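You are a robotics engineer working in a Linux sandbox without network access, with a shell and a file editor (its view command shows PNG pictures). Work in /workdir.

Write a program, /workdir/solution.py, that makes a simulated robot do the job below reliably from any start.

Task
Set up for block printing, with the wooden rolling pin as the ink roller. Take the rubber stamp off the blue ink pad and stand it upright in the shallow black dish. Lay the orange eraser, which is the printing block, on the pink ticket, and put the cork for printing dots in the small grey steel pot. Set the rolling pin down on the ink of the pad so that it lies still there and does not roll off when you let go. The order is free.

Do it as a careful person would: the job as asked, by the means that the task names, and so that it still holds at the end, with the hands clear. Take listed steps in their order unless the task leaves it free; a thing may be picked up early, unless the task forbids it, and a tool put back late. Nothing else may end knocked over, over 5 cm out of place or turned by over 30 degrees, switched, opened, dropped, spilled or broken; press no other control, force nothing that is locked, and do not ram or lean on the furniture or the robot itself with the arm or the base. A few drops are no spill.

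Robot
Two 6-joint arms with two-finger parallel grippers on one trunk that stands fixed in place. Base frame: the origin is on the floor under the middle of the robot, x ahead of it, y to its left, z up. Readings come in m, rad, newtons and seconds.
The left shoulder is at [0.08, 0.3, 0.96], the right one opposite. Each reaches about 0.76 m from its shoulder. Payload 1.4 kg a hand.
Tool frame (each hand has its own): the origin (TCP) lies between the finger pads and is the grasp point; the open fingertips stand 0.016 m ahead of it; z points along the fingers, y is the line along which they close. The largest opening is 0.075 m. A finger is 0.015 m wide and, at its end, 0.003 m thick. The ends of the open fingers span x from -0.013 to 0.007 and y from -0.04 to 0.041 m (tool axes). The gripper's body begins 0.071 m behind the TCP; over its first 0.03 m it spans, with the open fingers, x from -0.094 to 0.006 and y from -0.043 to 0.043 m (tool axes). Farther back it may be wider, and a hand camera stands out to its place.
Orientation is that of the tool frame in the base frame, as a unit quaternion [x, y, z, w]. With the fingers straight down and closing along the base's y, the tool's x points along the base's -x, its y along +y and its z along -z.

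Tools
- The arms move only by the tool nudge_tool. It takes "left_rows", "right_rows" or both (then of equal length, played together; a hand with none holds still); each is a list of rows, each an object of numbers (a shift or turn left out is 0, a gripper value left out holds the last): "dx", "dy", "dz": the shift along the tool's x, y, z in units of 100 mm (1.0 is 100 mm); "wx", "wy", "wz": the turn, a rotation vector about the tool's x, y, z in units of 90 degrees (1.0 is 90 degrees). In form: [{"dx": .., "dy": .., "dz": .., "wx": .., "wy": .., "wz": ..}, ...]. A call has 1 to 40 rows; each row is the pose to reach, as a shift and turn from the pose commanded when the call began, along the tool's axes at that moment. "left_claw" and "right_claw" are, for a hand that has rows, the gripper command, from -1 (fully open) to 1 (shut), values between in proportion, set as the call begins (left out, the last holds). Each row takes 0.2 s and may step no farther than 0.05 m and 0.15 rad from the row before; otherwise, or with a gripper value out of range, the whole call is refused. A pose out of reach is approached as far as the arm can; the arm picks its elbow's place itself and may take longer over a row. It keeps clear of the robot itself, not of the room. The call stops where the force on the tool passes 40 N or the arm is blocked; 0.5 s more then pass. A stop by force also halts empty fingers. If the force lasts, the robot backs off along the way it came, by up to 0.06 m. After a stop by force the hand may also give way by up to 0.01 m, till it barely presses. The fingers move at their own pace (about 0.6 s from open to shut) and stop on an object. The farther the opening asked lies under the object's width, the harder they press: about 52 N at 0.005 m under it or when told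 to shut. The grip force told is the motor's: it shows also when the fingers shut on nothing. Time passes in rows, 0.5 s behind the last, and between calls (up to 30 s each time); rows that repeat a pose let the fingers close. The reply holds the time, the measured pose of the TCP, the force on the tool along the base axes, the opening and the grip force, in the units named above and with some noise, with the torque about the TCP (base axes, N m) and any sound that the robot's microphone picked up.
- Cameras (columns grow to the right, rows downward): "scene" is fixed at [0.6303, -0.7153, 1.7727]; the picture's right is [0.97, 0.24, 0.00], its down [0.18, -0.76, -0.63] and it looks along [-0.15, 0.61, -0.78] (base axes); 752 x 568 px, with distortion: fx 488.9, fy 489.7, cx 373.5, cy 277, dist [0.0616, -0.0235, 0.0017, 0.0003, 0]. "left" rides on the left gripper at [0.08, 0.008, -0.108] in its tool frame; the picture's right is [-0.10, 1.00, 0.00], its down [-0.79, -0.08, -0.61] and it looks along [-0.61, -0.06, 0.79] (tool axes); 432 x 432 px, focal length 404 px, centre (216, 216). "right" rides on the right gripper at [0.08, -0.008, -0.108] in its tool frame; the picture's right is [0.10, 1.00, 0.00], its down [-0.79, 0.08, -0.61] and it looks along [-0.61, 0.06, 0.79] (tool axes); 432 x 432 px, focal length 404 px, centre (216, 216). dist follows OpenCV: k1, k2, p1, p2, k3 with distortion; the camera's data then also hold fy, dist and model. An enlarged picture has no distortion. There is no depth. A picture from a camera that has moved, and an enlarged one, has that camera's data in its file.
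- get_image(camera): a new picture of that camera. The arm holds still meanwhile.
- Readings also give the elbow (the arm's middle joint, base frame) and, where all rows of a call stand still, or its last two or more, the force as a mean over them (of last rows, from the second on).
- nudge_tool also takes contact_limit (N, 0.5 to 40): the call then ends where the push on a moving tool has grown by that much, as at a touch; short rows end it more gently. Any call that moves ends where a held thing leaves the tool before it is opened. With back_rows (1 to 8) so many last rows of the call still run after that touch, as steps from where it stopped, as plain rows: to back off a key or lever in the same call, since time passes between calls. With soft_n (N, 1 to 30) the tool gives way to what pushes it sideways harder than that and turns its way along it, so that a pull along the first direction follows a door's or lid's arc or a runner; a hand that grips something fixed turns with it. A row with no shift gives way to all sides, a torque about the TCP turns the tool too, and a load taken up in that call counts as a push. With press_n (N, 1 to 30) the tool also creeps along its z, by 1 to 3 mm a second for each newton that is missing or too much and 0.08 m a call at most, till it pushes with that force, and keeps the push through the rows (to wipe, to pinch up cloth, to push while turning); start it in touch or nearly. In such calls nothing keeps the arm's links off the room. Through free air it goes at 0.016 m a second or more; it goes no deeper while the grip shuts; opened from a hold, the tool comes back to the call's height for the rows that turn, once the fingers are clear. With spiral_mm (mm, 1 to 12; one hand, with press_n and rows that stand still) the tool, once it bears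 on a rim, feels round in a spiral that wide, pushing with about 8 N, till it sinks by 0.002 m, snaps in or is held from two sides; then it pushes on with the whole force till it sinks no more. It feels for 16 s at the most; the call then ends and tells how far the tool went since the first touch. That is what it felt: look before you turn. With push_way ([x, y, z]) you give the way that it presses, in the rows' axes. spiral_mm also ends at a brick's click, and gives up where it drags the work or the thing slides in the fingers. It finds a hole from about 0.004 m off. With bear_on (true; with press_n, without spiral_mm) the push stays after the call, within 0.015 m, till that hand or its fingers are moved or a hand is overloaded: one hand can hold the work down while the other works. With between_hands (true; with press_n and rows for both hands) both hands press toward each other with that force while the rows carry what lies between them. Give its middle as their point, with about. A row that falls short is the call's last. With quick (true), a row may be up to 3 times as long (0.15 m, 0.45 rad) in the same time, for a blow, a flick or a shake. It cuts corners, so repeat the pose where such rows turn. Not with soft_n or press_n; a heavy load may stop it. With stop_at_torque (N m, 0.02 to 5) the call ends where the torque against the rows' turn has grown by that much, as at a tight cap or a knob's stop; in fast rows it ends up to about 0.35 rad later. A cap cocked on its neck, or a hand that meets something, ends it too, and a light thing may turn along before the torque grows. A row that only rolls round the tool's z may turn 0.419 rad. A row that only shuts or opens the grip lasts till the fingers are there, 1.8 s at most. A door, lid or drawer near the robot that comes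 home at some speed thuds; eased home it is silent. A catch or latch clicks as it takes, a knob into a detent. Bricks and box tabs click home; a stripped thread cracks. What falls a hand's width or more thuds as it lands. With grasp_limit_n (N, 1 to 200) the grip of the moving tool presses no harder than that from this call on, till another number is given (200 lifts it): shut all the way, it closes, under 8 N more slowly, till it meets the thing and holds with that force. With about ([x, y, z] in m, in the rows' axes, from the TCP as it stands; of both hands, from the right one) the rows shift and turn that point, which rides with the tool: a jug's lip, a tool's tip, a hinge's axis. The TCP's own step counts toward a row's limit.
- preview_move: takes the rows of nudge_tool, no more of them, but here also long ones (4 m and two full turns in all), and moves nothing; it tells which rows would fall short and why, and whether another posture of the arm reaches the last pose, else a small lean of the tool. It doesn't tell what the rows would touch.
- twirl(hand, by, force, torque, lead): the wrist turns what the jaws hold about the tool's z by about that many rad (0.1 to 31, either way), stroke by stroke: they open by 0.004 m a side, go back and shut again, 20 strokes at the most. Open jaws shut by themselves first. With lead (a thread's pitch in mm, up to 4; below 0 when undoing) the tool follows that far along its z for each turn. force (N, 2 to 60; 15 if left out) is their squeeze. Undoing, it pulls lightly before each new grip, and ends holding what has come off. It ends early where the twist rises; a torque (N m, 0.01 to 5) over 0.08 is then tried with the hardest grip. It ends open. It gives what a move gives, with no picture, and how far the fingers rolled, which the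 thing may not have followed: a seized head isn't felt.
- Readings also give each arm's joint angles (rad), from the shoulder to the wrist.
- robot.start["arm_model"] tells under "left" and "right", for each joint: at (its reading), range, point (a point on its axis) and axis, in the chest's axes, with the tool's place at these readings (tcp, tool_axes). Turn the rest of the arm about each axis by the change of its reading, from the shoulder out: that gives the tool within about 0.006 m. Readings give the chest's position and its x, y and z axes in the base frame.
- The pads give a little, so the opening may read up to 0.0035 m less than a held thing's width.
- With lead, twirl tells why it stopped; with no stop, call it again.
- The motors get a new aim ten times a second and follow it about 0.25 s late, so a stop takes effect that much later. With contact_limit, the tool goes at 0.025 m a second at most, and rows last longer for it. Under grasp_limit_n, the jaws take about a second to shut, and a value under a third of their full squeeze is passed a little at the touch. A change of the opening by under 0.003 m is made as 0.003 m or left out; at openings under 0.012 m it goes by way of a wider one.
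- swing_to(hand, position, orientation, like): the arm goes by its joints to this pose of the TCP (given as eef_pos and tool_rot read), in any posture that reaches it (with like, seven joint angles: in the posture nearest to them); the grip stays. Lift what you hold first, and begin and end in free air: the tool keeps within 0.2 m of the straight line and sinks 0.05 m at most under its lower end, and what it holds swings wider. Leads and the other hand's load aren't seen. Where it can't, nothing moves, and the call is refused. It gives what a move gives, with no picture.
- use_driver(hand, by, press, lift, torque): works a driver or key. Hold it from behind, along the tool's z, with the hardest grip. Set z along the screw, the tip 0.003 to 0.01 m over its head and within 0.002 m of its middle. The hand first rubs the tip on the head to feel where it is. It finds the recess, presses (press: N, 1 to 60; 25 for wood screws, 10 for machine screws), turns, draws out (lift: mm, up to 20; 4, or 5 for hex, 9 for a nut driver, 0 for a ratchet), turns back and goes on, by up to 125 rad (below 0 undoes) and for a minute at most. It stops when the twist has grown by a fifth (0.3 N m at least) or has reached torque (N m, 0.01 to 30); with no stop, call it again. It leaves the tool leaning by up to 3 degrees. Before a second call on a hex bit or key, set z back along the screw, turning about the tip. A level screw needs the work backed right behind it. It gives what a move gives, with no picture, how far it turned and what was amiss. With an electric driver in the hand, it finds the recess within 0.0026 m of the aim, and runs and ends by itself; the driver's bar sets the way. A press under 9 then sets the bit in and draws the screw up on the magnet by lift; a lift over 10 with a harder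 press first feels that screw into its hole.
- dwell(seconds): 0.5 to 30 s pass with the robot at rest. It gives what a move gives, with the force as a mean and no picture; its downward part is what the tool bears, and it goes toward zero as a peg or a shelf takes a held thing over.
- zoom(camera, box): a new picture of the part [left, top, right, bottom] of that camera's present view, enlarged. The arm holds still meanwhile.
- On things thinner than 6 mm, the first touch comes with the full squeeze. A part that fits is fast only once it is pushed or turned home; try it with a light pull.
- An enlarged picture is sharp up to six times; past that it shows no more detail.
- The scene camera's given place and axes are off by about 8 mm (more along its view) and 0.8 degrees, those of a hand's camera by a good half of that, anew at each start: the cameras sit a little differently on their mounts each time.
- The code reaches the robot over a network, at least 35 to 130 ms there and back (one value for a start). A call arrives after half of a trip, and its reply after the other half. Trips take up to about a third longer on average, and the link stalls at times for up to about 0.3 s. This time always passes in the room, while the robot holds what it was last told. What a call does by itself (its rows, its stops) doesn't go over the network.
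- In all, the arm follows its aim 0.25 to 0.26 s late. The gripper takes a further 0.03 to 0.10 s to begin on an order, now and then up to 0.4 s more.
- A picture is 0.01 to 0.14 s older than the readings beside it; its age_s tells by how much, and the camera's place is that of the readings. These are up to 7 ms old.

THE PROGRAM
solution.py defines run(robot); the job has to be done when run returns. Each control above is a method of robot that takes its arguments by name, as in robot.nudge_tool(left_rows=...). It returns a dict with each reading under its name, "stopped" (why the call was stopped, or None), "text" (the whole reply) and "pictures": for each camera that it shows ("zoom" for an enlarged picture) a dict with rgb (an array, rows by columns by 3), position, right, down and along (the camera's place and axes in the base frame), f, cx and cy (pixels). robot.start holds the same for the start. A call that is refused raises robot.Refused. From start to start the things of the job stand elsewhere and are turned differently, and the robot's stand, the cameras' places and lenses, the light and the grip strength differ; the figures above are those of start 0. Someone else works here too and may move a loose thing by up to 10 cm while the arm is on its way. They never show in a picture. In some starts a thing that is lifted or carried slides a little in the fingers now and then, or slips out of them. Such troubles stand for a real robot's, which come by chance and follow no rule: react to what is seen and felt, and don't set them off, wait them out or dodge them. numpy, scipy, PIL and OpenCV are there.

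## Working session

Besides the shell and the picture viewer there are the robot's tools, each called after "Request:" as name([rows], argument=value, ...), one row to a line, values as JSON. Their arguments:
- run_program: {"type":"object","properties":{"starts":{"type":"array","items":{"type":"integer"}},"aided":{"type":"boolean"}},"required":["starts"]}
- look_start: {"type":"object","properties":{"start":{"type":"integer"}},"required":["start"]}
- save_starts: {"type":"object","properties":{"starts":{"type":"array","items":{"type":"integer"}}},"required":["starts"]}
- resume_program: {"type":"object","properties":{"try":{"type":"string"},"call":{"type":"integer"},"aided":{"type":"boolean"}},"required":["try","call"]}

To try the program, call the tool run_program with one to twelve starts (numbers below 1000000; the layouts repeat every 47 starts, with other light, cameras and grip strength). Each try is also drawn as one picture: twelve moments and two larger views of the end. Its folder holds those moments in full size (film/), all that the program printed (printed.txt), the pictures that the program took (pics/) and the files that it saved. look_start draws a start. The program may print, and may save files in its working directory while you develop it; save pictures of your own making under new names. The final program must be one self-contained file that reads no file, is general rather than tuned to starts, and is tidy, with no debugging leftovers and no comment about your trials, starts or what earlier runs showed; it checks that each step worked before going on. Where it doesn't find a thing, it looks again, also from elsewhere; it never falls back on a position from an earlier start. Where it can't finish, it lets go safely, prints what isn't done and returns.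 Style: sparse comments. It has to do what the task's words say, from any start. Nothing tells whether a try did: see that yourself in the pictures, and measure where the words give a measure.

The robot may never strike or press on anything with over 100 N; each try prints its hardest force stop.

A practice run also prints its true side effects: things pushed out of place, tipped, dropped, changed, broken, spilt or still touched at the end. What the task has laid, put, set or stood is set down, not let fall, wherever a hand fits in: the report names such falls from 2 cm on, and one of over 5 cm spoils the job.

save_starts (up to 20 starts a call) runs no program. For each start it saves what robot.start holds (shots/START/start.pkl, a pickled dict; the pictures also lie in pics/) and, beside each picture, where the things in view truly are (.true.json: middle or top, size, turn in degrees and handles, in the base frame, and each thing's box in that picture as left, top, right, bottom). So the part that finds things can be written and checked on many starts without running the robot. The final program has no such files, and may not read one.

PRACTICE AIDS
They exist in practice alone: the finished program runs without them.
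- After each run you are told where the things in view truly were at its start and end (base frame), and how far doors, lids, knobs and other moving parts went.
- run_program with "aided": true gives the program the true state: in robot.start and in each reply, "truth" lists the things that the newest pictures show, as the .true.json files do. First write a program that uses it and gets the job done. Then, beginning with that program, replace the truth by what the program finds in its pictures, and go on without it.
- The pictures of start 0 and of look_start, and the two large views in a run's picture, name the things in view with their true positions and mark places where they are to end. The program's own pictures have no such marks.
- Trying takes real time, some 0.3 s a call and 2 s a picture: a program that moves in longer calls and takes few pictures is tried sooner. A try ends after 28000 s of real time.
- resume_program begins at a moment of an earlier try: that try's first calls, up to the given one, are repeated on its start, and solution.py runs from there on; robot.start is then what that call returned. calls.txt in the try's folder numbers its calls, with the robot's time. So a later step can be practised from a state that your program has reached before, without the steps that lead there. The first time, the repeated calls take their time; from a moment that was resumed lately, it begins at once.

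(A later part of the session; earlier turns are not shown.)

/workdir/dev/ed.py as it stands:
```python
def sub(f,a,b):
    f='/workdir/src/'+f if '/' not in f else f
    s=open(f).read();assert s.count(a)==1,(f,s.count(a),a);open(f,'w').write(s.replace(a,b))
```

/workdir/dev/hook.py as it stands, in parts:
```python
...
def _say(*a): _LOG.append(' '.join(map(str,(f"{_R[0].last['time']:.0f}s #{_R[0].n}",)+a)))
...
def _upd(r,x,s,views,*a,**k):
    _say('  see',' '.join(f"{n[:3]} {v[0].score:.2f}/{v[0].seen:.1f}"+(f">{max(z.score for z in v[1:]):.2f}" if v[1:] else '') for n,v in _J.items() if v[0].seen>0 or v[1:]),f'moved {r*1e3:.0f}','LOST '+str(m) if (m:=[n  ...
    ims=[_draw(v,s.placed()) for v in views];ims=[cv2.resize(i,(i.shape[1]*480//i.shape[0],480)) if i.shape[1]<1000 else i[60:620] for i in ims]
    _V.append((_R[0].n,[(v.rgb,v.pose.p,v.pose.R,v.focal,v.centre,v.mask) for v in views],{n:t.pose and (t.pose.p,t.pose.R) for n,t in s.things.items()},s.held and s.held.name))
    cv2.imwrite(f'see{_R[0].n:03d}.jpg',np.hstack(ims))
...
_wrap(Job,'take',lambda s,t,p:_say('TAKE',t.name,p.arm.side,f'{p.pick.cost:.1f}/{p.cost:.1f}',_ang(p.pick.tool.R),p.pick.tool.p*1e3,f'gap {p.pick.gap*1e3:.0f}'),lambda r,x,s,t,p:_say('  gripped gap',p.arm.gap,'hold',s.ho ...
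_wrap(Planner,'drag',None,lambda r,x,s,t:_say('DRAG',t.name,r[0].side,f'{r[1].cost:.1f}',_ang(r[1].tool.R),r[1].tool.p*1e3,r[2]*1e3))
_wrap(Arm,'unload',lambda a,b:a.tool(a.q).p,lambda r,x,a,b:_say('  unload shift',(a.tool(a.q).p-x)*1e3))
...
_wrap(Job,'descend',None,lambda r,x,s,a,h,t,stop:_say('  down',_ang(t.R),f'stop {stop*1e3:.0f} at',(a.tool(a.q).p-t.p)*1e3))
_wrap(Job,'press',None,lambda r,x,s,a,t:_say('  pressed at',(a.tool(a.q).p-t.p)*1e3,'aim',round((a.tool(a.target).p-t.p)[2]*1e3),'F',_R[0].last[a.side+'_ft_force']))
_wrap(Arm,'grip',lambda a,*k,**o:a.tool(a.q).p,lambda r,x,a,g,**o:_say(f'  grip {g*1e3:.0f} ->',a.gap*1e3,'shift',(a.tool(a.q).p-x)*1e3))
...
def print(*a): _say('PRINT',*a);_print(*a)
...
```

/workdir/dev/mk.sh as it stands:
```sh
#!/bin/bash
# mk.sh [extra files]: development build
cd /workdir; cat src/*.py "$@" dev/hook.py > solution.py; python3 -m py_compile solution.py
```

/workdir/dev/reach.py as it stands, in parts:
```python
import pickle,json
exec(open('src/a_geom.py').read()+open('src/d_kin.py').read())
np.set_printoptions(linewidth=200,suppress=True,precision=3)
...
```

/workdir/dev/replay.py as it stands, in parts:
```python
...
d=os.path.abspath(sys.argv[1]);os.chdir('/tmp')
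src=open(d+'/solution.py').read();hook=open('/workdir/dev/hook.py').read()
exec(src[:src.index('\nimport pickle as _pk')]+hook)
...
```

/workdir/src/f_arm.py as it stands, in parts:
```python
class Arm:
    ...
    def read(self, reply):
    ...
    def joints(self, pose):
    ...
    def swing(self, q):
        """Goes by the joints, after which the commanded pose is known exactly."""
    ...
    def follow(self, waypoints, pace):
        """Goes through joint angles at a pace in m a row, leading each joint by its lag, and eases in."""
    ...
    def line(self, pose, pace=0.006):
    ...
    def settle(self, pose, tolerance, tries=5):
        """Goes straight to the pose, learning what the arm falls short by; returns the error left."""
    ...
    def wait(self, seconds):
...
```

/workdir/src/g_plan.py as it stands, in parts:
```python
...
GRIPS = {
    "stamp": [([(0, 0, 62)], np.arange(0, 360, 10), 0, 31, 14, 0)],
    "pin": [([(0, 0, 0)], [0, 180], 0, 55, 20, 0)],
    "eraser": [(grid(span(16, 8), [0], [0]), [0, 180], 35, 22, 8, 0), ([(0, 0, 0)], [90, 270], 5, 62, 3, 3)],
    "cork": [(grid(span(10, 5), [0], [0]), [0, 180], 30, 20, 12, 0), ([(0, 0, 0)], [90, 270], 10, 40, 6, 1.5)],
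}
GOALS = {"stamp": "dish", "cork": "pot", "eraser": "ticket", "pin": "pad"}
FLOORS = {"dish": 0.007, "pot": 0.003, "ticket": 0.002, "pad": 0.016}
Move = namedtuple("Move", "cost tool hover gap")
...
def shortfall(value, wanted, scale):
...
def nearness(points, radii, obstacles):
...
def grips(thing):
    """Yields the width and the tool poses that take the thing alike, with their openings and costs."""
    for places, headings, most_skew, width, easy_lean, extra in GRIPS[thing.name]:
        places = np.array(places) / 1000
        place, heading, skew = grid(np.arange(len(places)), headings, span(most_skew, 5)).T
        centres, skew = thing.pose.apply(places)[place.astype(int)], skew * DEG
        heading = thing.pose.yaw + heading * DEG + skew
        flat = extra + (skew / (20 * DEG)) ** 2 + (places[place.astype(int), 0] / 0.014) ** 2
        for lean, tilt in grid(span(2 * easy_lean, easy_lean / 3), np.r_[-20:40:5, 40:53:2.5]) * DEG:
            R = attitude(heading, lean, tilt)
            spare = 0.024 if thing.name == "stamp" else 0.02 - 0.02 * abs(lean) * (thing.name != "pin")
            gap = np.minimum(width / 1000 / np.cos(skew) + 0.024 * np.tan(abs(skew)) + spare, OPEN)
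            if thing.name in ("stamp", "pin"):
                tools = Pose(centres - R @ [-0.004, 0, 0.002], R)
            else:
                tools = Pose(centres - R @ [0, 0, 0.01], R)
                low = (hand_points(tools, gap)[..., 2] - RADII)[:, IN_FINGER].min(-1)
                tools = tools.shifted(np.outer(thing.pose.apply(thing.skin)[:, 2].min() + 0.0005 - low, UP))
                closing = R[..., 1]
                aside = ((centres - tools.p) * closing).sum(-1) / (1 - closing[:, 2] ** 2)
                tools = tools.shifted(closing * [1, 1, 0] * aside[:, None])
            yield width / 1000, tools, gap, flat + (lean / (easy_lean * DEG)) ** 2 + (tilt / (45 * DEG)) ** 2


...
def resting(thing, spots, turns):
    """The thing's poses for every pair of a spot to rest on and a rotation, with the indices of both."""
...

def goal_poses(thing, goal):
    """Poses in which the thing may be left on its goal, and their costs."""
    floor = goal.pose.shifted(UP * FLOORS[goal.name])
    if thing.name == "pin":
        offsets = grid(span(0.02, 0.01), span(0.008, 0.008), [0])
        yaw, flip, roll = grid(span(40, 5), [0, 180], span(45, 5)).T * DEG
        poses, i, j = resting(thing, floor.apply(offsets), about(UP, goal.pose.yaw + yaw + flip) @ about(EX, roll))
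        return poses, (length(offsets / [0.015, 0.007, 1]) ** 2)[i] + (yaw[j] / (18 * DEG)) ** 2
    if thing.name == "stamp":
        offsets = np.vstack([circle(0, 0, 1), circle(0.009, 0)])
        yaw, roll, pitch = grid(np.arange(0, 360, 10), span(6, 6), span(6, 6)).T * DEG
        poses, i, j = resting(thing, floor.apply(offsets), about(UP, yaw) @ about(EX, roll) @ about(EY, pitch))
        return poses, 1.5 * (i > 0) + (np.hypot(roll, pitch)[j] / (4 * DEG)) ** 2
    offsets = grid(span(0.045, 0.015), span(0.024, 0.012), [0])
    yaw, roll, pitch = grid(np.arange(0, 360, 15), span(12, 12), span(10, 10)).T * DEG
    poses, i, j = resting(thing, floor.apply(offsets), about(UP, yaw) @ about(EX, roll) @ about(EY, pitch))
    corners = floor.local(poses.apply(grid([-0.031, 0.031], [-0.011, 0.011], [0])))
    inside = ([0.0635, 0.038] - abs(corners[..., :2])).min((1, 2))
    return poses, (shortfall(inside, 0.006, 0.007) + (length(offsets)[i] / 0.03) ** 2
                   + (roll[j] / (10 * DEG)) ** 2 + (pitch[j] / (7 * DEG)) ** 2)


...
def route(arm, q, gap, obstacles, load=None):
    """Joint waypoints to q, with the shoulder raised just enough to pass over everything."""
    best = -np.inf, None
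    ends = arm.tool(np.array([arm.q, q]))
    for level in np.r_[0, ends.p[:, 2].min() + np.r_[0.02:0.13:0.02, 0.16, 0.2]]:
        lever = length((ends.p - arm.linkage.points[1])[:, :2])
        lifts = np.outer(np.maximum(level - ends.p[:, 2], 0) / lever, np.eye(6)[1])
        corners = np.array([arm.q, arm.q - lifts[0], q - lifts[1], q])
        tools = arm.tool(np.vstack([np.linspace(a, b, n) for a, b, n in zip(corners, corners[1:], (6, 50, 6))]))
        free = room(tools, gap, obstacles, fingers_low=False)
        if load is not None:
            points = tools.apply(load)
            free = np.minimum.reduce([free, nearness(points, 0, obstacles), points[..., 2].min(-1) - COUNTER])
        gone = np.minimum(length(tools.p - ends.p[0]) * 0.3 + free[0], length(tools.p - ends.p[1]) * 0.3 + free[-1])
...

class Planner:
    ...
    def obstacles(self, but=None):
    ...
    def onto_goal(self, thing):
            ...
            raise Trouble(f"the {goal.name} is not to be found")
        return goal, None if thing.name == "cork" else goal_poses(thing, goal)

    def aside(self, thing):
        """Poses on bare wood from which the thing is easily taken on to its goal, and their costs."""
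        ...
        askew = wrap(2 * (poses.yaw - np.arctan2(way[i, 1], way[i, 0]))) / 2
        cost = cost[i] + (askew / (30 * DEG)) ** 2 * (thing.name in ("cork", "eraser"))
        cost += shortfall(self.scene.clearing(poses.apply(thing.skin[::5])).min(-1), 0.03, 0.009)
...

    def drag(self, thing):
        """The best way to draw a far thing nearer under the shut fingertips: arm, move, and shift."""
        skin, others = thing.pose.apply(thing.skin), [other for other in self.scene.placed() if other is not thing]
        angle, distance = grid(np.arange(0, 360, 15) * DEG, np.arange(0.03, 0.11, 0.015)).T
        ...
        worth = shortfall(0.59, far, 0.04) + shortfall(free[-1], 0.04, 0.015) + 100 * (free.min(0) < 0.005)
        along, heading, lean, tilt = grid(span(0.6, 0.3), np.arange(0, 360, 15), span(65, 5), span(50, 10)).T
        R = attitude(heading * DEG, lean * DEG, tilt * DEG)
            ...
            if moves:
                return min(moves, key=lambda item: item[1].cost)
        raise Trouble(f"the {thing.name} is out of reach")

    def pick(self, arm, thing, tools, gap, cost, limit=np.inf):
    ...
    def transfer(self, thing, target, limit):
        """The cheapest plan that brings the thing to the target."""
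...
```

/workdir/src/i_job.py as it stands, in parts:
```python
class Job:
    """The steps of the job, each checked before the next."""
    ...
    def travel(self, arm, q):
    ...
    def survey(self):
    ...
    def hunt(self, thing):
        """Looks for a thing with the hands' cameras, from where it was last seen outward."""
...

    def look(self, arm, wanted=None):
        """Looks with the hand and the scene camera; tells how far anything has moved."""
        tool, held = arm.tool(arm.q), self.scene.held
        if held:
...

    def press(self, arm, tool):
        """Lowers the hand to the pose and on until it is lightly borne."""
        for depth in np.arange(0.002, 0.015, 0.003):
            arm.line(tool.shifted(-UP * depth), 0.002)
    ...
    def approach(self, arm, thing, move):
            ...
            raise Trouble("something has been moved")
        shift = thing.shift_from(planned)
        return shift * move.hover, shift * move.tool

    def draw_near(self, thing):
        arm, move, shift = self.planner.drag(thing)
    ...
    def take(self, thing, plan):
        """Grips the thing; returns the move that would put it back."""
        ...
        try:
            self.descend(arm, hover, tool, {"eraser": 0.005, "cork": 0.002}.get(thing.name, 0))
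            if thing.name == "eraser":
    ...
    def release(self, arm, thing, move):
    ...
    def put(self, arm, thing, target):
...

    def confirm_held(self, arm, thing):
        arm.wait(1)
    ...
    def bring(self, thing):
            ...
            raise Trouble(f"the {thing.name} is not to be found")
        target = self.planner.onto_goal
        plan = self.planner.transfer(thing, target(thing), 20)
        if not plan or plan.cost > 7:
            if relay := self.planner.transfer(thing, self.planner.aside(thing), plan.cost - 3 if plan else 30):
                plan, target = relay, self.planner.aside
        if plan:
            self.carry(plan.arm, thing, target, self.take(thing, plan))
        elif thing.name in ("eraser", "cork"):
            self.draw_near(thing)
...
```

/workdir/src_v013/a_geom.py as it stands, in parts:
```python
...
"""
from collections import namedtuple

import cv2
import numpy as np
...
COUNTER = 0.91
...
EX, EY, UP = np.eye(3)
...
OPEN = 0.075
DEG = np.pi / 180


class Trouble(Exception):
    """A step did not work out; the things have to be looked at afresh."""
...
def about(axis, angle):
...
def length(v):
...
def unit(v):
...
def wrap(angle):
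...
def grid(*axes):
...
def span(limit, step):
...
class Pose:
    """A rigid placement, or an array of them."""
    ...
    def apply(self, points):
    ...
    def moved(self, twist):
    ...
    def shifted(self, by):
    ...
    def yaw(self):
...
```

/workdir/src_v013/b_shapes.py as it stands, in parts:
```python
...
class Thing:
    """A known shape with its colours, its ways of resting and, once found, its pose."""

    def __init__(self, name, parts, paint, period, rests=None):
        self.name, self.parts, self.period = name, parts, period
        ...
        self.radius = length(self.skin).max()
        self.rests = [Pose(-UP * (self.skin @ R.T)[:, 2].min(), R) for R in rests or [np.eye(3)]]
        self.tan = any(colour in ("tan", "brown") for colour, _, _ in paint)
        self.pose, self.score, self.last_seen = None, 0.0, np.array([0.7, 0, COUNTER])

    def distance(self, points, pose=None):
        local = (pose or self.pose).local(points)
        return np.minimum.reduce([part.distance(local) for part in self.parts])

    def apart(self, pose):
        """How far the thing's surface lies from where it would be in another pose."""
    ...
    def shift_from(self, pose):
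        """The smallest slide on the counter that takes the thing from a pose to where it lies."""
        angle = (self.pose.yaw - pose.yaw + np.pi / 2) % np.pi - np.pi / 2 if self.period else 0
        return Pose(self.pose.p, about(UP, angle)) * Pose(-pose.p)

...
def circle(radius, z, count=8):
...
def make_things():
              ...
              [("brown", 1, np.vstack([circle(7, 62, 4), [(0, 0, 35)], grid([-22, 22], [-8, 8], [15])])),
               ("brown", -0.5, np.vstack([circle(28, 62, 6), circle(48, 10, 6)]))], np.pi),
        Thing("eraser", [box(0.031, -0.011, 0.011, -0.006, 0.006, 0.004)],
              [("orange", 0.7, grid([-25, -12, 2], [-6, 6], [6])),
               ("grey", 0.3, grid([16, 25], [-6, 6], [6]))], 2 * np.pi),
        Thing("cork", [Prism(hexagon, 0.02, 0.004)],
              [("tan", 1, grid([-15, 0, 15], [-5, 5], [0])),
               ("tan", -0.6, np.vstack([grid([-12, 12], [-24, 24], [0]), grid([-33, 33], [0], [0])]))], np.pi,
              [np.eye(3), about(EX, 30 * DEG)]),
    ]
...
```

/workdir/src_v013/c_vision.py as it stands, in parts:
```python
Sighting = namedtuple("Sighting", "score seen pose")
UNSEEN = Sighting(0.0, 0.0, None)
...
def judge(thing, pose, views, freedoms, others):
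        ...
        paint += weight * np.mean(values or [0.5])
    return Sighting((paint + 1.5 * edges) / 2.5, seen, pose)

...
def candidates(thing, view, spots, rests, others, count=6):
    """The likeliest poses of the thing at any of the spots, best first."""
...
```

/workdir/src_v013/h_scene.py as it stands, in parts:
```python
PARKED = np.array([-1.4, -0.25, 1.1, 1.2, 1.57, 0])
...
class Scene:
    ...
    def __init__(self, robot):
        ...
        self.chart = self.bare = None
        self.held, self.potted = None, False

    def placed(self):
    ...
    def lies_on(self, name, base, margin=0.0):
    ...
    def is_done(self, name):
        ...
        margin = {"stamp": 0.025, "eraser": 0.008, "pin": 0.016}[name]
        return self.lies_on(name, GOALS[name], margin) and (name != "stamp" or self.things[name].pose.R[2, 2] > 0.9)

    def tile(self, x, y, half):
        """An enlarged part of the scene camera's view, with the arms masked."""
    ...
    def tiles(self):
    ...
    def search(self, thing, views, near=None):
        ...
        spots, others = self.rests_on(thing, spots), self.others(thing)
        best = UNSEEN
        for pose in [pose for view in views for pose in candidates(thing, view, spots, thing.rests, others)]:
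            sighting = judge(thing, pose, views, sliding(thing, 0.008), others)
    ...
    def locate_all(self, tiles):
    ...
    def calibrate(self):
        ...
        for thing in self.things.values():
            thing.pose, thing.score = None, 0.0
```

View /workdir/runs/014_start92/film.png

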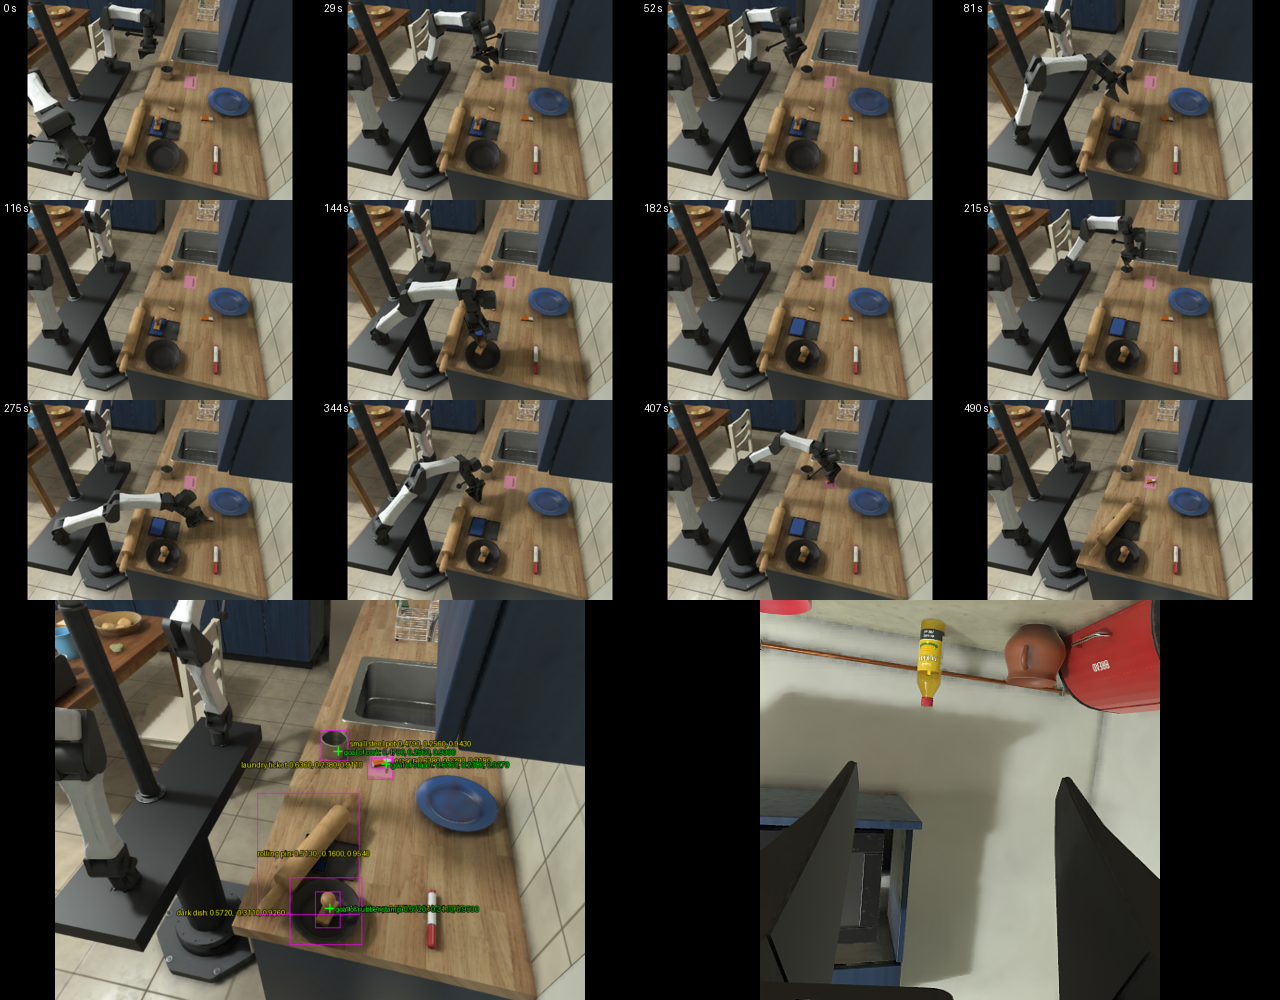

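```bash
cd /workdir && python3 - <<'E'
exec(open('dev/ed.py').read())
# shapes
sub('b_shapes.py','''    """A known shape with its colours, its ways of resting and, once found, its pose."""

    def __init__(self, name, parts, paint, period, rests=None):''','''    """A known shape with its colours, its ways of resting or lying upset and, once found, its pose."""

    def __init__(self, name, parts, paint, period, rests=(np.eye(3),), upsets=()):''')
sub('b_shapes.py','''        self.rests = [Pose(-UP * (self.skin @ R.T)[:, 2].min(), R) for R in rests or [np.eye(3)]]
''','''        self.rests, self.upsets = ([Pose(-UP * (self.skin @ R[2]).min(), R) for R in turns] for turns in (rests, upsets))
''')
sub('b_shapes.py','''        self.pose, self.score, self.last_seen = None, 0.0, np.array([0.7, 0, COUNTER])
''','''        self.pose, self.score, self.last_seen = None, 0.0, np.array([0.7, 0, COUNTER])
        self.handled = False

    def is_upset(self, pose=None):
        return any(abs((pose or self.pose).R[2] @ upset.R[2]) > 0.8 for upset in self.upsets)
''')
sub('b_shapes.py','''        angle = (self.pose.yaw - pose.yaw + np.pi / 2) % np.pi - np.pi / 2 if self.period else 0
''','''        angle = wrap(2 * (self.pose.yaw - pose.yaw)) / 2 if self.period and abs(pose.R[2, 0]) < 0.99 else 0
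''')
sub('b_shapes.py','''circle(48, 10, 6)]))], np.pi),''','''circle(48, 10, 6)]))], np.pi,
              upsets=[about(axis, s * angle * DEG) for axis, angle in ((EX, 90), (EY, 111)) for s in (-1, 1)]),''')
sub('b_shapes.py','''[6]))], 2 * np.pi),
        Thing("cork"''','''[6]))], 2 * np.pi, upsets=[about(EX, 90 * DEG)]),
        Thing("cork"''')
sub('b_shapes.py','''[np.eye(3), about(EX, 30 * DEG)]),''','''rests=[np.eye(3), about(EX, 30 * DEG)], upsets=[about(EY, 90 * DEG)]),''')
sub('c_vision.py','''    return Sighting((paint + 1.5 * edges) / 2.5, seen, pose)''','''    return Sighting((paint + 1.5 * edges) / 2.5 - 0.04 * thing.is_upset(pose), seen, pose)''')
sub('h_scene.py','''        best = UNSEEN
        for pose in [pose for view in views for pose in candidates(thing, view, spots, thing.rests, others)]:''','''        best, ways = UNSEEN, [thing.rests] + [thing.upsets] * (thing.handled and bool(thing.upsets))
        for pose in [pose for view in views for rests in ways for pose in candidates(thing, view, spots, rests, others)]:''')
sub('h_scene.py','''        return self.lies_on(name, GOALS[name], margin) and (name != "stamp" or self.things[name].pose.R[2, 2] > 0.9)''','''        return self.lies_on(name, GOALS[name], margin) and not self.things[name].is_upset()''')
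# grips
sub('g_plan.py','''    "pin": [([(0, 0, 0)], [0, 180], 0, 55, 20, 0)],''','''    "fallen stamp": [([(0, 0, 61)], [heading], 15, 31, 8, 0) for heading in (0, 180)],
    "pin": [([(0, 0, 0)], [0, 180], 0, 55, 20, 0)],''')
sub('g_plan.py','''    for places, headings, most_skew, width, easy_lean, extra in GRIPS[thing.name]:''','''    kind, axis = ("fallen stamp", thing.pose.R[:, 2]) if thing.is_upset() else (thing.name, thing.pose.R[:, 0])
    tilts = np.r_[-20:40:5, 40:53:2.5] if kind in ("eraser", "cork") else np.r_[-45:71:5]
    for places, headings, most_skew, width, easy_lean, extra in GRIPS[kind]:''')
sub('g_plan.py','''        heading = thing.pose.yaw + heading * DEG + skew''','''        heading = np.arctan2(axis[1], axis[0]) + heading * DEG + skew''')
sub('g_plan.py','''np.r_[-20:40:5, 40:53:2.5]) * DEG:''','''tilts) * DEG:''')
sub('g_plan.py','''            if thing.name in ("stamp", "pin"):
                tools = Pose(centres - R @ [-0.004, 0, 0.002], R)''','''            if kind in ("stamp", "pin"):
                tools = Pose(centres + R @ [0.004, 0, 0], R)''')
sub('g_plan.py','''def goal_poses(thing, goal):''','''def goal_poses(thing, goal, beside):''')
sub('g_plan.py','''        yaw, flip, roll = grid(span(40, 5), [0, 180], span(45, 5)).T * DEG
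        poses, i, j = resting(thing, floor.apply(offsets), about(UP, goal.pose.yaw + yaw + flip) @ about(EX, roll))
        return poses, (length(offsets / [0.015, 0.007, 1]) ** 2)[i] + (yaw[j] / (18 * DEG)) ** 2
''','''        yaw = span(90, 5) * DEG
        poses, i, j = resting(thing, floor.apply(offsets), about(UP, goal.pose.yaw + yaw))
        cost = (length(offsets / [0.015, 0.007, 1]) ** 2)[i] + 2 * np.hypot(1, yaw[j] / (15 * DEG)) - 2
        cost += shortfall(nearness(poses.apply(thing.skin), 0, beside), 0.009, 0.002)
        k, flip, roll = grid(np.argsort(cost)[:150], [0, 180], span(45, 5)).T
        k = k.astype(int)
        return Pose(poses.p[k], poses.R[k] @ about(UP, flip * DEG) @ about(EX, roll * DEG)), cost[k]
''')
sub('g_plan.py','''        return goal, None if thing.name == "cork" else goal_poses(thing, goal)''','''        beside = [other for other in self.obstacles(thing) if other is not goal]
        return goal, None if thing.name == "cork" else goal_poses(thing, goal, beside)''')
sub('g_plan.py','''        """The best way to draw a far thing nearer under the shut fingertips: arm, move, and shift."""''','''        """How to draw a thing nearer or tip it flat under the shut fingertips: arm, move, and shift."""''')
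sub('g_plan.py','''        along, heading, lean, tilt = grid(''','''        if thing.is_upset():
            worth += 20 * (unit(shifts) @ thing.pose.R[:, 0]) ** 2 + (distance / 0.03) ** 2
        along, heading, lean, tilt = grid(''')
s=open('src/i_job.py').read()
a=s.index('    def confirm_held(');
s=s[:a]+'''    def let_go(self, arm, thing, move):
        """Lowers the held thing from the hover pose until it is borne, and opens the hand."""
        with suppress(Trouble):
            self.travel(arm, arm.joints(move.hover))
            arm.settle(move.tool.shifted(UP * 0.007), 0.003, 2)
        with suppress(Trouble):
            tool = arm.tool(arm.q)
            self.press(arm, tool, (tool * self.hold).apply(thing.skin)[:, 2].min() - COUNTER + 0.012)
        self.confirm_held(arm)
        self.release(arm, thing, move)

    def carry(self, arm, thing, target, back):
        """Sets the held thing down at the target or, failing that, aside or where it came from."""
        for attempt, target in enumerate([target] * 3 + [self.planner.aside]):
            try:
                if attempt == 0:
                    arm.settle(back.hover, 0.006, 2)
                elif not self.things[GOALS[thing.name]].pose:
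                    self.travel(arm, arm.joints(back.hover))
                    thing.pose = arm.tool(arm.q) * self.hold
                    self.scene.locate_all(self.scene.tiles())
                return self.put(arm, thing, target)
            except Trouble as trouble:
                if not self.scene.held:
                    raise
                arm.wait(1)
                self.confirm_held(arm)
                print(trouble)
        self.let_go(arm, thing, back)

    def bring(self, thing):
        """Brings the thing to its goal or, where that is too hard, to a better place first."""
        for needed in (self.things[GOALS[thing.name]], thing):
            if not needed.pose:
                self.hunt(needed)
        if self.scene.is_done(thing.name):
            return
        if not thing.pose:
            raise Trouble(f"the {thing.name} is not to be found")
        small = thing.name in ("eraser", "cork")
        if small and thing.is_upset():
            return self.drag(thing)
        target = self.planner.onto_goal
        plan = self.planner.transfer(thing, target(thing), 20)
        if not plan or plan.cost > 7:
            if relay := self.planner.transfer(thing, self.planner.aside(thing), plan.cost - 3 if plan else 30):
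                plan, target = relay, self.planner.aside
        if small and (not plan or plan.pick.cost > 8):
            with suppress(Unreachable if plan else ()):
                return self.drag(thing)
        if not plan:
            raise Trouble(f"the {thing.name} is out of reach")
        self.carry(plan.arm, thing, target, self.take(thing, plan))

    def next_thing(self):
        todo = [name for name in GOALS if not self.scene.is_done(name) and self.tries[name] < 8]
        if self.scene.lies_on("stamp", "pad"):
            todo = [name for name in todo if name != "pin"]
        return min(todo, key=lambda name: self.tries[name] // 3, default=None)

    def all_still(self):
        pin = self.things["pin"]
        before = pin.pose
        self.arms[0].wait(5)
        self.survey()
        return not self.next_thing() and not (before and pin.pose and pin.apart(before) > 0.004)

    def prepare(self):
        for arm in self.arms:
            arm.line(arm.tool(arm.q).shifted([-0.02, 0, max(0.0, 1.025 - arm.reading.p[2])]), 0.03)
            arm.follow([PARKED], 0.035)
            arm.swing(PARKED)
        self.scene.calibrate()

    def work(self):
        for _ in range(40):
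            try:
                if not self.scene.calibrated:
                    self.prepare()
                self.survey()
                if name := self.next_thing():
                    self.tries[name] += 1
                    self.bring(self.things[name])
                elif self.all_still():
                    return
            except Trouble as trouble:
                print(trouble)


def run(robot):
    job = Job(robot)
    job.work()
    for name, goal in GOALS.items():
        if not job.scene.is_done(name):
            print(f"not done: the {name} is not in its place ({goal})")
'''
open('src/i_job.py','w').write(s)
sub('i_job.py','''    def look(self, arm, wanted=None):
        """Looks with the hand and the scene camera; tells how far anything has moved."""
''','''    def confirm_held(self, arm):
        thing = self.scene.held
        if thing and arm.gap < 0.008:
            self.scene.held, thing.pose, thing.last_seen = None, None, arm.tool(arm.q).p
            arm.follow([arm.q - 0.15 * SHOULDER], 0.01)
            raise Trouble(f"the {thing.name} has slipped out")

    def look(self, arm, wanted=None):
        """Looks with the hand and the scene camera; tells how far anything has moved."""
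        self.confirm_held(arm)
''')
sub('i_job.py','''    def press(self, arm, tool):
        """Lowers the hand to the pose and on until it is lightly borne."""
        for depth in np.arange(0.002, 0.015, 0.003):''','''    def press(self, arm, tool, most=0.015):
        """Lowers the hand to the pose and on until it is lightly borne."""
        for depth in np.arange(0.002, most, 0.003):''')
sub('i_job.py','''    def draw_near(self, thing):''','''    def drag(self, thing):''')
sub('i_job.py','''        shift = thing.shift_from(planned)
        return''','''        thing.handled, shift = True, thing.shift_from(planned)
        return''')
sub('i_job.py','''{"eraser": 0.005, "cork": 0.002}.get(thing.name, 0))''','''0.005 if thing.name == "eraser" else 0.002)''')
sub('g_plan.py','np.eye(6)[1])','SHOULDER)')
sub('a_geom.py','DEG = np.pi / 180\n','DEG = np.pi / 180\nSHOULDER = np.eye(6)[1]\n')
sub('a_geom.py','from collections import namedtuple\n','from collections import namedtuple\nfrom contextlib import suppress\n')
# drag planning returns None when there is no way
sub('g_plan.py','''                return min(moves, key=lambda item: item[1].cost)
        raise Trouble(f"the {thing.name} is out of reach")''','''                return min(moves, key=lambda item: item[1].cost)
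        return None''')
sub('i_job.py','''    def drag(self, thing):
        arm, move, shift = self.planner.drag(thing)
''','''    def drag(self, thing, arm, move, shift):
''')
sub('i_job.py','''        small = thing.name in ("eraser", "cork")
        if small and thing.is_upset():
            return self.drag(thing)
        target = self.planner.onto_goal
        plan = self.planner.transfer(thing, target(thing), 20)
        if not plan or plan.cost > 7:
            if relay := self.planner.transfer(thing, self.planner.aside(thing), plan.cost - 3 if plan else 30):
                plan, target = relay, self.planner.aside
        if small and (not plan or plan.pick.cost > 8):
            with suppress(Unreachable if plan else ()):
                return self.drag(thing)
        if not plan:''','''        target = self.planner.onto_goal
        plan = self.planner.transfer(thing, target(thing), 20)
        if not plan or plan.cost > 7:
            if relay := self.planner.transfer(thing, self.planner.aside(thing), plan.cost - 3 if plan else 30):
                plan, target = relay, self.planner.aside
        if thing.name in SMALL and (not plan or plan.pick.cost > 6) and (way := self.planner.drag(thing)):
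            return self.drag(thing, *way)
        if not plan:''')
sub('g_plan.py','''    kind, axis = ("fallen stamp", thing.pose.R[:, 2]) if thing.is_upset() else (thing.name, thing.pose.R[:, 0])
    tilts = np.r_[-20:40:5, 40:53:2.5] if kind in ("eraser", "cork") else np.r_[-45:71:5]
    for places, headings, most_skew, width, easy_lean, extra in GRIPS[kind]:''','''    kind, axis = (f"fallen {thing.name}", thing.pose.R[:, 2]) if thing.is_upset() else (thing.name, thing.pose.R[:, 0])
    tilts = np.r_[-20:40:5, 40:53:2.5] if kind in SMALL else np.r_[-45:71:5]
    for places, headings, most_skew, width, easy_lean, extra in GRIPS.get(kind, []):''')
sub('g_plan.py','FLOORS = {','SMALL = ("eraser", "cork")\nFLOORS = {')
sub('g_plan.py','(thing.name in ("cork", "eraser"))','(thing.name in SMALL)')
sub('h_scene.py','self.held, self.potted = None, False','self.held, self.potted, self.calibrated = None, False, False')
sub('h_scene.py','''            thing.pose, thing.score = None, 0.0
''','''            thing.pose, thing.score = None, 0.0
        self.calibrated = True
''')
sub('dev/hook.py',"lambda r,x,s,t:_say('DRAG'","lambda r,x,s,t:r and _say('DRAG'")
sub('dev/hook.py',"lambda r,x,s,a,t:_say('  pressed","lambda r,x,s,a,t,*m:_say('  pressed")
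sub('dev/hook.py',"'LOST '+str(m) if","'UPSET '+str(u) if (u:=[t.name for t in s.placed() if t.is_upset()]) else '','LOST '+str(m) if")
E
python3 dev/tplan.py stamp,pin,cork,eraser 0 4 9 17 25 11 | cut -c1-220
```

```text
 0 | st r 1.0+0.0 w31 l0 t45>l0 t45 | co l 0.6+0.8 w20 l-4 t30>l0 t12 | (8) | er r 6.4+1.6 w22 l13 t50>l26 t47 | pi r 0.0+0.1 w55 l0 t-10>l5 t-10
 4 | st r 1.0+0.0 w31 l0 t45>l0 t45 | co l 0.6+0.7 w20 l4 t30>l-6 t12 6s | (9) | er l 8.2+0.6 w22 l-16 t50>l-16 t51 | pi r 0.0+0.1 w55 l0 t-10>l5 t-10
 9 | st r 1.2+0.0 w31 l0 t50>l0 t50 | co l 0.6+0.7 w20 l4 t30>l0 t12 | er l 1.7+0.0 w22 l0 t42>l-0 t42 | pi r 0.0+0.1 w55 l0 t-10>l5 t-10
17 | st r 1.0+0.0 w31 l0 t45>l0 t45 | co l 0.5+1.0 w20 l-4 t25>l0 t12 | er l 5.1+0.0 w22 l11 t50>l12 t45 | pi l 0.6+5.7 w55 l7 t30>l17 t30
25 | st r 1.5+0.0 w31 l0 t55>l0 t55 | co l 0.3+0.6 w20 l-4 t-15>l0 t18 | er l 1.0+0.0 w22 l0 t45>l0 t45 | pi r 0.6+0.7 w55 l7 t30>l-3 t30
11 | st r 0.8+0.0 w31 l0 t40>l0 t40 | co l 0.6+0.9 w20 l4 t30>l0 t12 | er l 6.4+0.0 w22 l11 t50>l11 t49 | pi r 0.6+0.2 w55 l-7 t30>l-2 t30
```

```bash
cd /workdir && python3 - <<'E'
exec(open('dev/ed.py').read())
sub('i_job.py','''        if thing.name in SMALL and (not plan or plan.pick.cost > 6) and (way := self.planner.drag(thing)):
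''','''        awkward = not plan or (plan.pick.cost > 5 and self.tries[thing.name] < 3)
        if thing.name in SMALL and awkward and (way := self.planner.drag(thing)):
''')
sub('i_job.py','''            except Trouble as trouble:
                print(trouble)


def run''','''            except Trouble as trouble:
                print(trouble)
                if self.scene.held:
                    return


def run''')
E
cat > dev/tdrop.py <<'E'


_done=set();_put=Job.put
def _tipput(s,arm,thing,target):
    if thing.name in _done or thing.name=='pin': return _put(s,arm,thing,target)
    _done.add(thing.name)
    rng=np.random.default_rng(int(s.scene.overview.rgb.sum())%100000+len(_done))
    def tipped(t):
        _,(poses,cost)=s.planner.aside(t)
        keep=np.argsort(cost)[:2500];poses,cost=poses[keep],cost[keep]
        Rs={'stamp':[[about(EX,a*DEG) for a in(-50,50)],[about(EY,a*DEG) for a in(-75,75)]][int(rng0<.3)],'cork':[about(EY,a*DEG) for a in(-80,80)],'eraser':[about(EX,a*DEG) for a in(-72,72)]}[t.name]
        R=np.concatenate([about(UP,poses.yaw)@r for r in Rs]);p=np.concatenate([poses.p]*2)*[1,1,0]
        p[:,2]=COUNTER+(.001 if t.name!='eraser' else .012)-(R[:,2]@t.skin.T).min(-1)
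        return None,(Pose(p,R),np.tile(cost,2))
    rng0=rng.random()
    press=Job.press;Job.press=lambda *a:None
    try:return _put(s,arm,thing,tipped)
    finally:Job.press=press
Job.put=_tipput
E
dev/mk.sh dev/tdrop.py
```

```text
(no output)
```

Request:
run_program(starts=[48,49,53], aided=true)

```text
start 48: the program ran to its end; ended at 874 s after 428 calls; force stops 0; side effects: none; picture: runs/015_start48/film.png
truly, at the start (base frame, m): rubber stamp middle [0.514, -0.177, 0.963], turned -90.0 degrees; dark dish middle [0.668, -0.329, 0.926], turned -87.0 degrees; eraser middle [0.689, 0.148, 0.916], turned -155.0 degrees; laundry ticket middle [0.574, 0.044, 0.911], turned 128.0 degrees; cork middle [0.504, -0.078, 0.921], turned -6.0 degrees; small steel pot middle [0.439, 0.106, 0.943], turned -16.0 degrees; rolling pin middle [0.406, -0.184, 0.938], turned -92.0 degrees; ink pad top [0.514, -0.177, 0.924], turned -90.0 degrees; ink pad middle [0.55, -0.177, 0.918], turned -90.0 degrees
truly, at the end (base frame, m): rubber stamp middle [0.683, -0.33, 0.953], turned -57.0 degrees; dark dish middle [0.67, -0.329, 0.926], turned -87.0 degrees; eraser middle [0.574, 0.041, 0.918], turned 120.0 degrees; laundry ticket middle [0.573, 0.041, 0.911], turned 128.0 degrees; cork middle [0.447, 0.105, 0.924], turned -95.0 degrees; small steel pot middle [0.439, 0.106, 0.943], turned -16.0 degrees; rolling pin middle [0.518, -0.169, 0.954], turned -101.0 degrees
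truly, parts that move: cupboard door turns from 0 (shut) to 94 (open) degrees: 0 at the start, 0 to 0 on the way, 0 at the end
something has been moved
something has been moved
real 1050 cpu 89 sim 873.2 calls 428

start 49: the program ran to its end; ended at 2032 s after 695 calls; force stops 0; side effects: stamp tipped; stamp on the floor; picture: runs/015_start49/film.png
truly, at the start (base frame, m): rubber stamp middle [0.514, 0.084, 0.963], turned -90.0 degrees; dark dish middle [0.559, -0.19, 0.926], turned -100.0 degrees; eraser middle [0.689, 0.25, 0.916], turned 29.0 degrees; laundry ticket middle [0.601, 0.431, 0.911], turned 57.0 degrees; cork middle [0.543, 0.262, 0.921], turned -149.0 degrees; small steel pot middle [0.481, 0.462, 0.943], turned 74.0 degrees; rolling pin middle [0.425, 0.084, 0.938], turned -90.0 degrees; ink pad top [0.514, 0.084, 0.924], turned -90.0 degrees; ink pad middle [0.55, 0.084, 0.918], turned -90.0 degrees
truly, at the end (base frame, m): dark dish middle [0.559, -0.19, 0.926], turned -100.0 degrees; eraser middle [0.602, 0.434, 0.918], turned 60.0 degrees; laundry ticket middle [0.603, 0.432, 0.911], turned 57.0 degrees; small steel pot middle [0.481, 0.462, 0.943], turned 73.0 degrees; rolling pin middle [0.512, 0.088, 0.954], turned -95.0 degrees
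truly, parts that move: cupboard door turns from 0 (shut) to 94 (open) degrees: 0 at the start, 0 to 0 on the way, 0 at the end
the stamp is not to be found
the stamp is not to be found
the cork cannot be put there as it is held
the eraser cannot be put there as it is held
the stamp is not to be found
something has been moved
the stamp is not to be found
the stamp is not to be found
the stamp is not to be found
not done: the stamp is not in its place (dish)
real 2247 cpu 109 sim 2031.7 calls 695

start 53: the program ran to its end; ended at 612 s after 320 calls; force stops 0; side effects: stamp tipped; picture: runs/015_start53/film.png
truly, at the start (base frame, m): rubber stamp middle [0.514, -0.11, 0.963], turned -90.0 degrees; dark dish middle [0.548, -0.259, 0.926], turned 88.0 degrees; eraser middle [0.655, 0.113, 0.916], turned -164.0 degrees; laundry ticket middle [0.618, 0.212, 0.911], turned 47.0 degrees; cork middle [0.539, 0.071, 0.921], turned 114.0 degrees; small steel pot middle [0.477, 0.235, 0.943], turned 38.0 degrees; rolling pin middle [0.425, -0.11, 0.938], turned -90.0 degrees; ink pad top [0.514, -0.11, 0.924], turned -90.0 degrees; ink pad middle [0.55, -0.11, 0.918], turned -90.0 degrees
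truly, at the end (base frame, m): rubber stamp middle [0.443, 0.196, 0.932], turned 148.0 degrees; dark dish middle [0.548, -0.259, 0.926], turned 88.0 degrees; eraser middle [0.618, 0.216, 0.918], turned -153.0 degrees; laundry ticket middle [0.617, 0.212, 0.911], turned 47.0 degrees; small steel pot middle [0.476, 0.239, 0.943], turned 34.0 degrees; rolling pin middle [0.514, -0.098, 0.954], turned -121.0 degrees
truly, parts that move: cupboard door turns from 0 (shut) to 94 (open) degrees: 0 at the start, 0 to 0 on the way, 0 at the end
something has been moved
something has been moved
the eraser cannot be put there as it is held
something has been moved
the stamp is out of reach
the stamp is out of reach
the stamp is out of reach
the stamp is out of reach
the stamp is out of reach
not done: the stamp is not in its place (dish)
real 735 cpu 94 sim 611.2 calls 320
```

```bash
cd /workdir && for s in 48 49 53; do echo == $s; grep -E "TAKE|PUT|DRAG|PRINT|STOP|UPSET|LOST|gripped|slid" runs/015_start$s/trace.txt | sed -E 's/see .* moved/moved/' | cut -c1-125 | head -44; done
```

```text
== 48
112s #48 TAKE stamp right 1.0/1.0 h-29 l0 t45 [ 519.  -168.6  983.2] gap 55
138s #62   gripped gap 0.0299 hold [42.1 -0.1 45.1]
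140s #63 PUT onto_goal
179s #85   moved 0  LOST ['stamp']
249s #104 TAKE stamp right 1.0/1.0 h54 l0 t45 [543.3 -37.3 969.2] gap 55
260s #109   moved inf  LOST ['stamp']
260s #109 PRINT something has been moved
270s #115   moved 0  LOST ['stamp']
300s #122 TAKE stamp left 9.7/17.4 h-25 l-16 t50 [526.2 -23.  933.7] gap 63
312s #127   moved 3 UPSET ['stamp'] 
319s #132   moved 1 UPSET ['stamp'] 
327s #136   gripped gap 0.0293 hold [-33.  -13.4  59.9]
331s #138 PUT aside
370s #160 TAKE cork left 1.5/1.9 h-96 l8 t40 [506.5 -61.3 929.1] gap 37
403s #175   gripped gap 0.0183 hold [-2.5  0.  14.8]
407s #177 PUT onto_goal
423s #182   moved 0 UPSET ['cork'] 
427s #187   moved 0 UPSET ['cork'] 
447s #198   moved 0 UPSET ['cork'] 
447s #198 DRAG cork left -0.0 h-75 l0 t-0 [426.8 255.9 966. ] [30.  0.  0.]
464s #203   moved 0 UPSET ['cork'] 
469s #208   moved 0 UPSET ['cork'] 
489s #219 TAKE cork left 0.1/1.3 h-15 l0 t-5 [437.3 254.1 926.9] gap 42
518s #231   gripped gap 0.0209 hold [-0.3  0.   9.1]
520s #232 PUT onto_goal
547s #247   moved 1  LOST ['cork']
559s #254 TAKE eraser left 2.2/2.2 h17 l-3 t48 [673.5 149.7 926.7] gap 46
587s #268   gripped gap 0.0212 hold [-1.3  0.  18.2]
591s #270 PUT onto_goal
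601s #274   moved 0 UPSET ['eraser'] 
606s #278   moved 0 UPSET ['eraser'] 
626s #288 TAKE eraser left 0.6/0.7 h-48 l0 t35 [468.2 276.5 926.9] gap 42
640s #293 PRINT something has been moved
650s #299 TAKE eraser left 0.6/0.7 h-43 l0 t35 [407.9 299.1 926.9] gap 42
678s #314   gripped gap 0.0209 hold [ 3.5 -0.  11.4]
680s #315 PUT onto_goal
712s #336 TAKE pin right 0.4/0.9 h-92 l0 t-20 [ 434.4 -187.2  938.9] gap 75
744s #352   gripped gap 0.0551 hold [-4.7  0.   2.5]
748s #354 PUT onto_goal
752s #357   slid [ 5.7  0.   0.6 -0.  -1.2  0. ]
758s #363   slid [ 0.   0.   3.8  0.  -0.4  0. ]
791s #382 TAKE stamp right 1.0/1.0 h-8 l0 t45 [509.3  20.4 969.2] gap 55
821s #396   gripped gap 0.0302 hold [42.1 -0.2 45.8]
825s #398 PUT onto_goal
== 49
117s #48 TAKE stamp right 1.0/1.0 h24 l0 t45 [516.   80.3 983.2] gap 55
146s #61   gripped gap 0.03 hold [38.7  0.3 43.4]
150s #63 PUT onto_goal
158s #67   moved 0 UPSET ['stamp'] 
164s #72   moved 0 UPSET ['stamp'] 
187s #84   moved 0  LOST ['stamp']
425s #152 PRINT the stamp is not to be found
425s #156   moved 0  LOST ['stamp']
662s #224 PRINT the stamp is not to be found
662s #228   moved 0  LOST ['stamp']
662s #228 TAKE cork left 0.4/1.0 h110 l0 t-15 [548.4 263.9 927.3] gap 45
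681s #234   moved 1  LOST ['stamp']
686s #239   moved 0  LOST ['stamp']
694s #243   gripped gap 0.0186 hold [0.5 0.  8.2]
696s #244 PUT onto_goal
698s #245 PRINT the cork cannot be put there as it is held
698s #245 PUT onto_goal
706s #249   moved 0  LOST ['stamp']
706s #249   slid [-5.1  0.   1.   0.  -1.9  0. ]
712s #254   moved 0  LOST ['stamp']
729s #261   moved 3  LOST ['stamp', 'cork']
741s #268   moved 0  LOST ['stamp']
741s #268 TAKE eraser left 1.3/1.3 h22 l-3 t48 [688.  245.5 926.7] gap 43
755s #273   moved 2  LOST ['stamp']
760s #277   moved 0  LOST ['stamp']
770s #283   gripped gap 0.0213 hold [ 5.8  0.  12.4]
774s #285 PUT onto_goal
776s #286 PRINT the eraser cannot be put there as it is held
776s #286 PUT onto_goal
780s #289   moved 0  LOST ['stamp']
780s #289   slid [-1.9 -0.   4.8  0.  -2.   0. ]
786s #294   moved 0  LOST ['stamp']
808s #307   moved 0  LOST ['stamp']
808s #307 TAKE pin left 0.4/0.6 h90 l0 t-20 [430.   79.1 938.9] gap 75
825s #313   moved 1  LOST ['stamp']
829s #317   moved 0  LOST ['stamp']
836s #321   gripped gap 0.0554 hold [-4.8  0.   2. ]
841s #323 PUT onto_goal
844s #326   moved 2  LOST ['stamp']
850s #331   moved 0  LOST ['stamp']
850s #331   slid [-5.1  0.   5.1  0.   0.8  0. ]
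882s #349   moved 0  LOST ['stamp']
1163s #428 PRINT the stamp is not to be found
1163s #432   moved 0  LOST ['stamp']
== 53
115s #49 TAKE stamp right 0.2/0.2 h38 l0 t20 [ 506.4 -117.2  984.6] gap 55
142s #62   gripped gap 0.0302 hold [17.5  0.4 63.8]
144s #63 PUT onto_goal
153s #67   moved 0 UPSET ['stamp'] 
157s #71   moved 0 UPSET ['stamp'] 
178s #82 TAKE stamp right 0.2/0.2 h-23 l0 t20 [ 449.4 -255.6  970.6] gap 55
193s #87   moved inf  LOST ['stamp']
193s #87 PRINT something has been moved
203s #93 TAKE stamp right 0.2/0.2 h35 l0 t20 [ 383.3 -333.6  970.6] gap 55
216s #98   moved inf  LOST ['stamp']
216s #98 PRINT something has been moved
227s #104   moved 0 UPSET ['stamp'] 
227s #104 TAKE cork left 1.0/1.8 h14 l-4 t35 [532.1  66.3 928.4] gap 43
244s #109   moved 1 UPSET ['stamp'] 
248s #113   moved 0 UPSET ['stamp'] 
256s #118   gripped gap 0.0185 hold [ 0.1  0.  10.4]
258s #119 PUT onto_goal
270s #124   moved 0 UPSET ['stamp', 'cork'] 
275s #129   moved 0 UPSET ['stamp', 'cork'] 
296s #141   moved 0 UPSET ['stamp', 'cork'] 
296s #141 DRAG cork left 0.0 h-75 l5 t0 [427.  156.3 966. ] [-26.  15.   0.]
314s #146   moved 0 UPSET ['stamp', 'cork'] 
319s #151   moved 0 UPSET ['stamp', 'cork'] 
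340s #163   moved 0 UPSET ['stamp'] 
340s #163 TAKE cork left 0.7/1.5 h-3 l4 t30 [396.4 196.7 928.6] gap 41
356s #168   moved 1 UPSET ['stamp'] 
361s #172   moved 0 UPSET ['stamp'] 
366s #175   gripped gap 0.0205 hold [ 1.2  0.  12.6]
370s #177 PUT onto_goal
375s #180   moved 0 UPSET ['stamp'] 
380s #185   moved 0 UPSET ['stamp'] 
396s #191   moved 1 UPSET ['stamp'] LOST ['cork']
408s #198 TAKE eraser left 1.2/1.2 h15 l0 t47 [645.9 105.2 925.6] gap 42
438s #214   gripped gap 0.0211 hold [ 5.7  0.  11.2]
442s #216 PUT onto_goal
444s #217 PRINT the eraser cannot be put there as it is held
444s #217 PUT onto_goal
477s #239 TAKE pin right 0.2/4.1 h89 l0 t20 [ 422.9 -118.8  936.1] gap 75
498s #248   moved 59 UPSET ['stamp'] 
502s #250 PRINT something has been moved
512s #256   moved 0  LOST ['stamp']
512s #256 TAKE pin right 0.2/3.1 h89 l0 t20 [ 423.3 -118.8  936.1] gap 75
529s #261   moved 2  LOST ['stamp']
533s #265   moved 0  LOST ['stamp']
```

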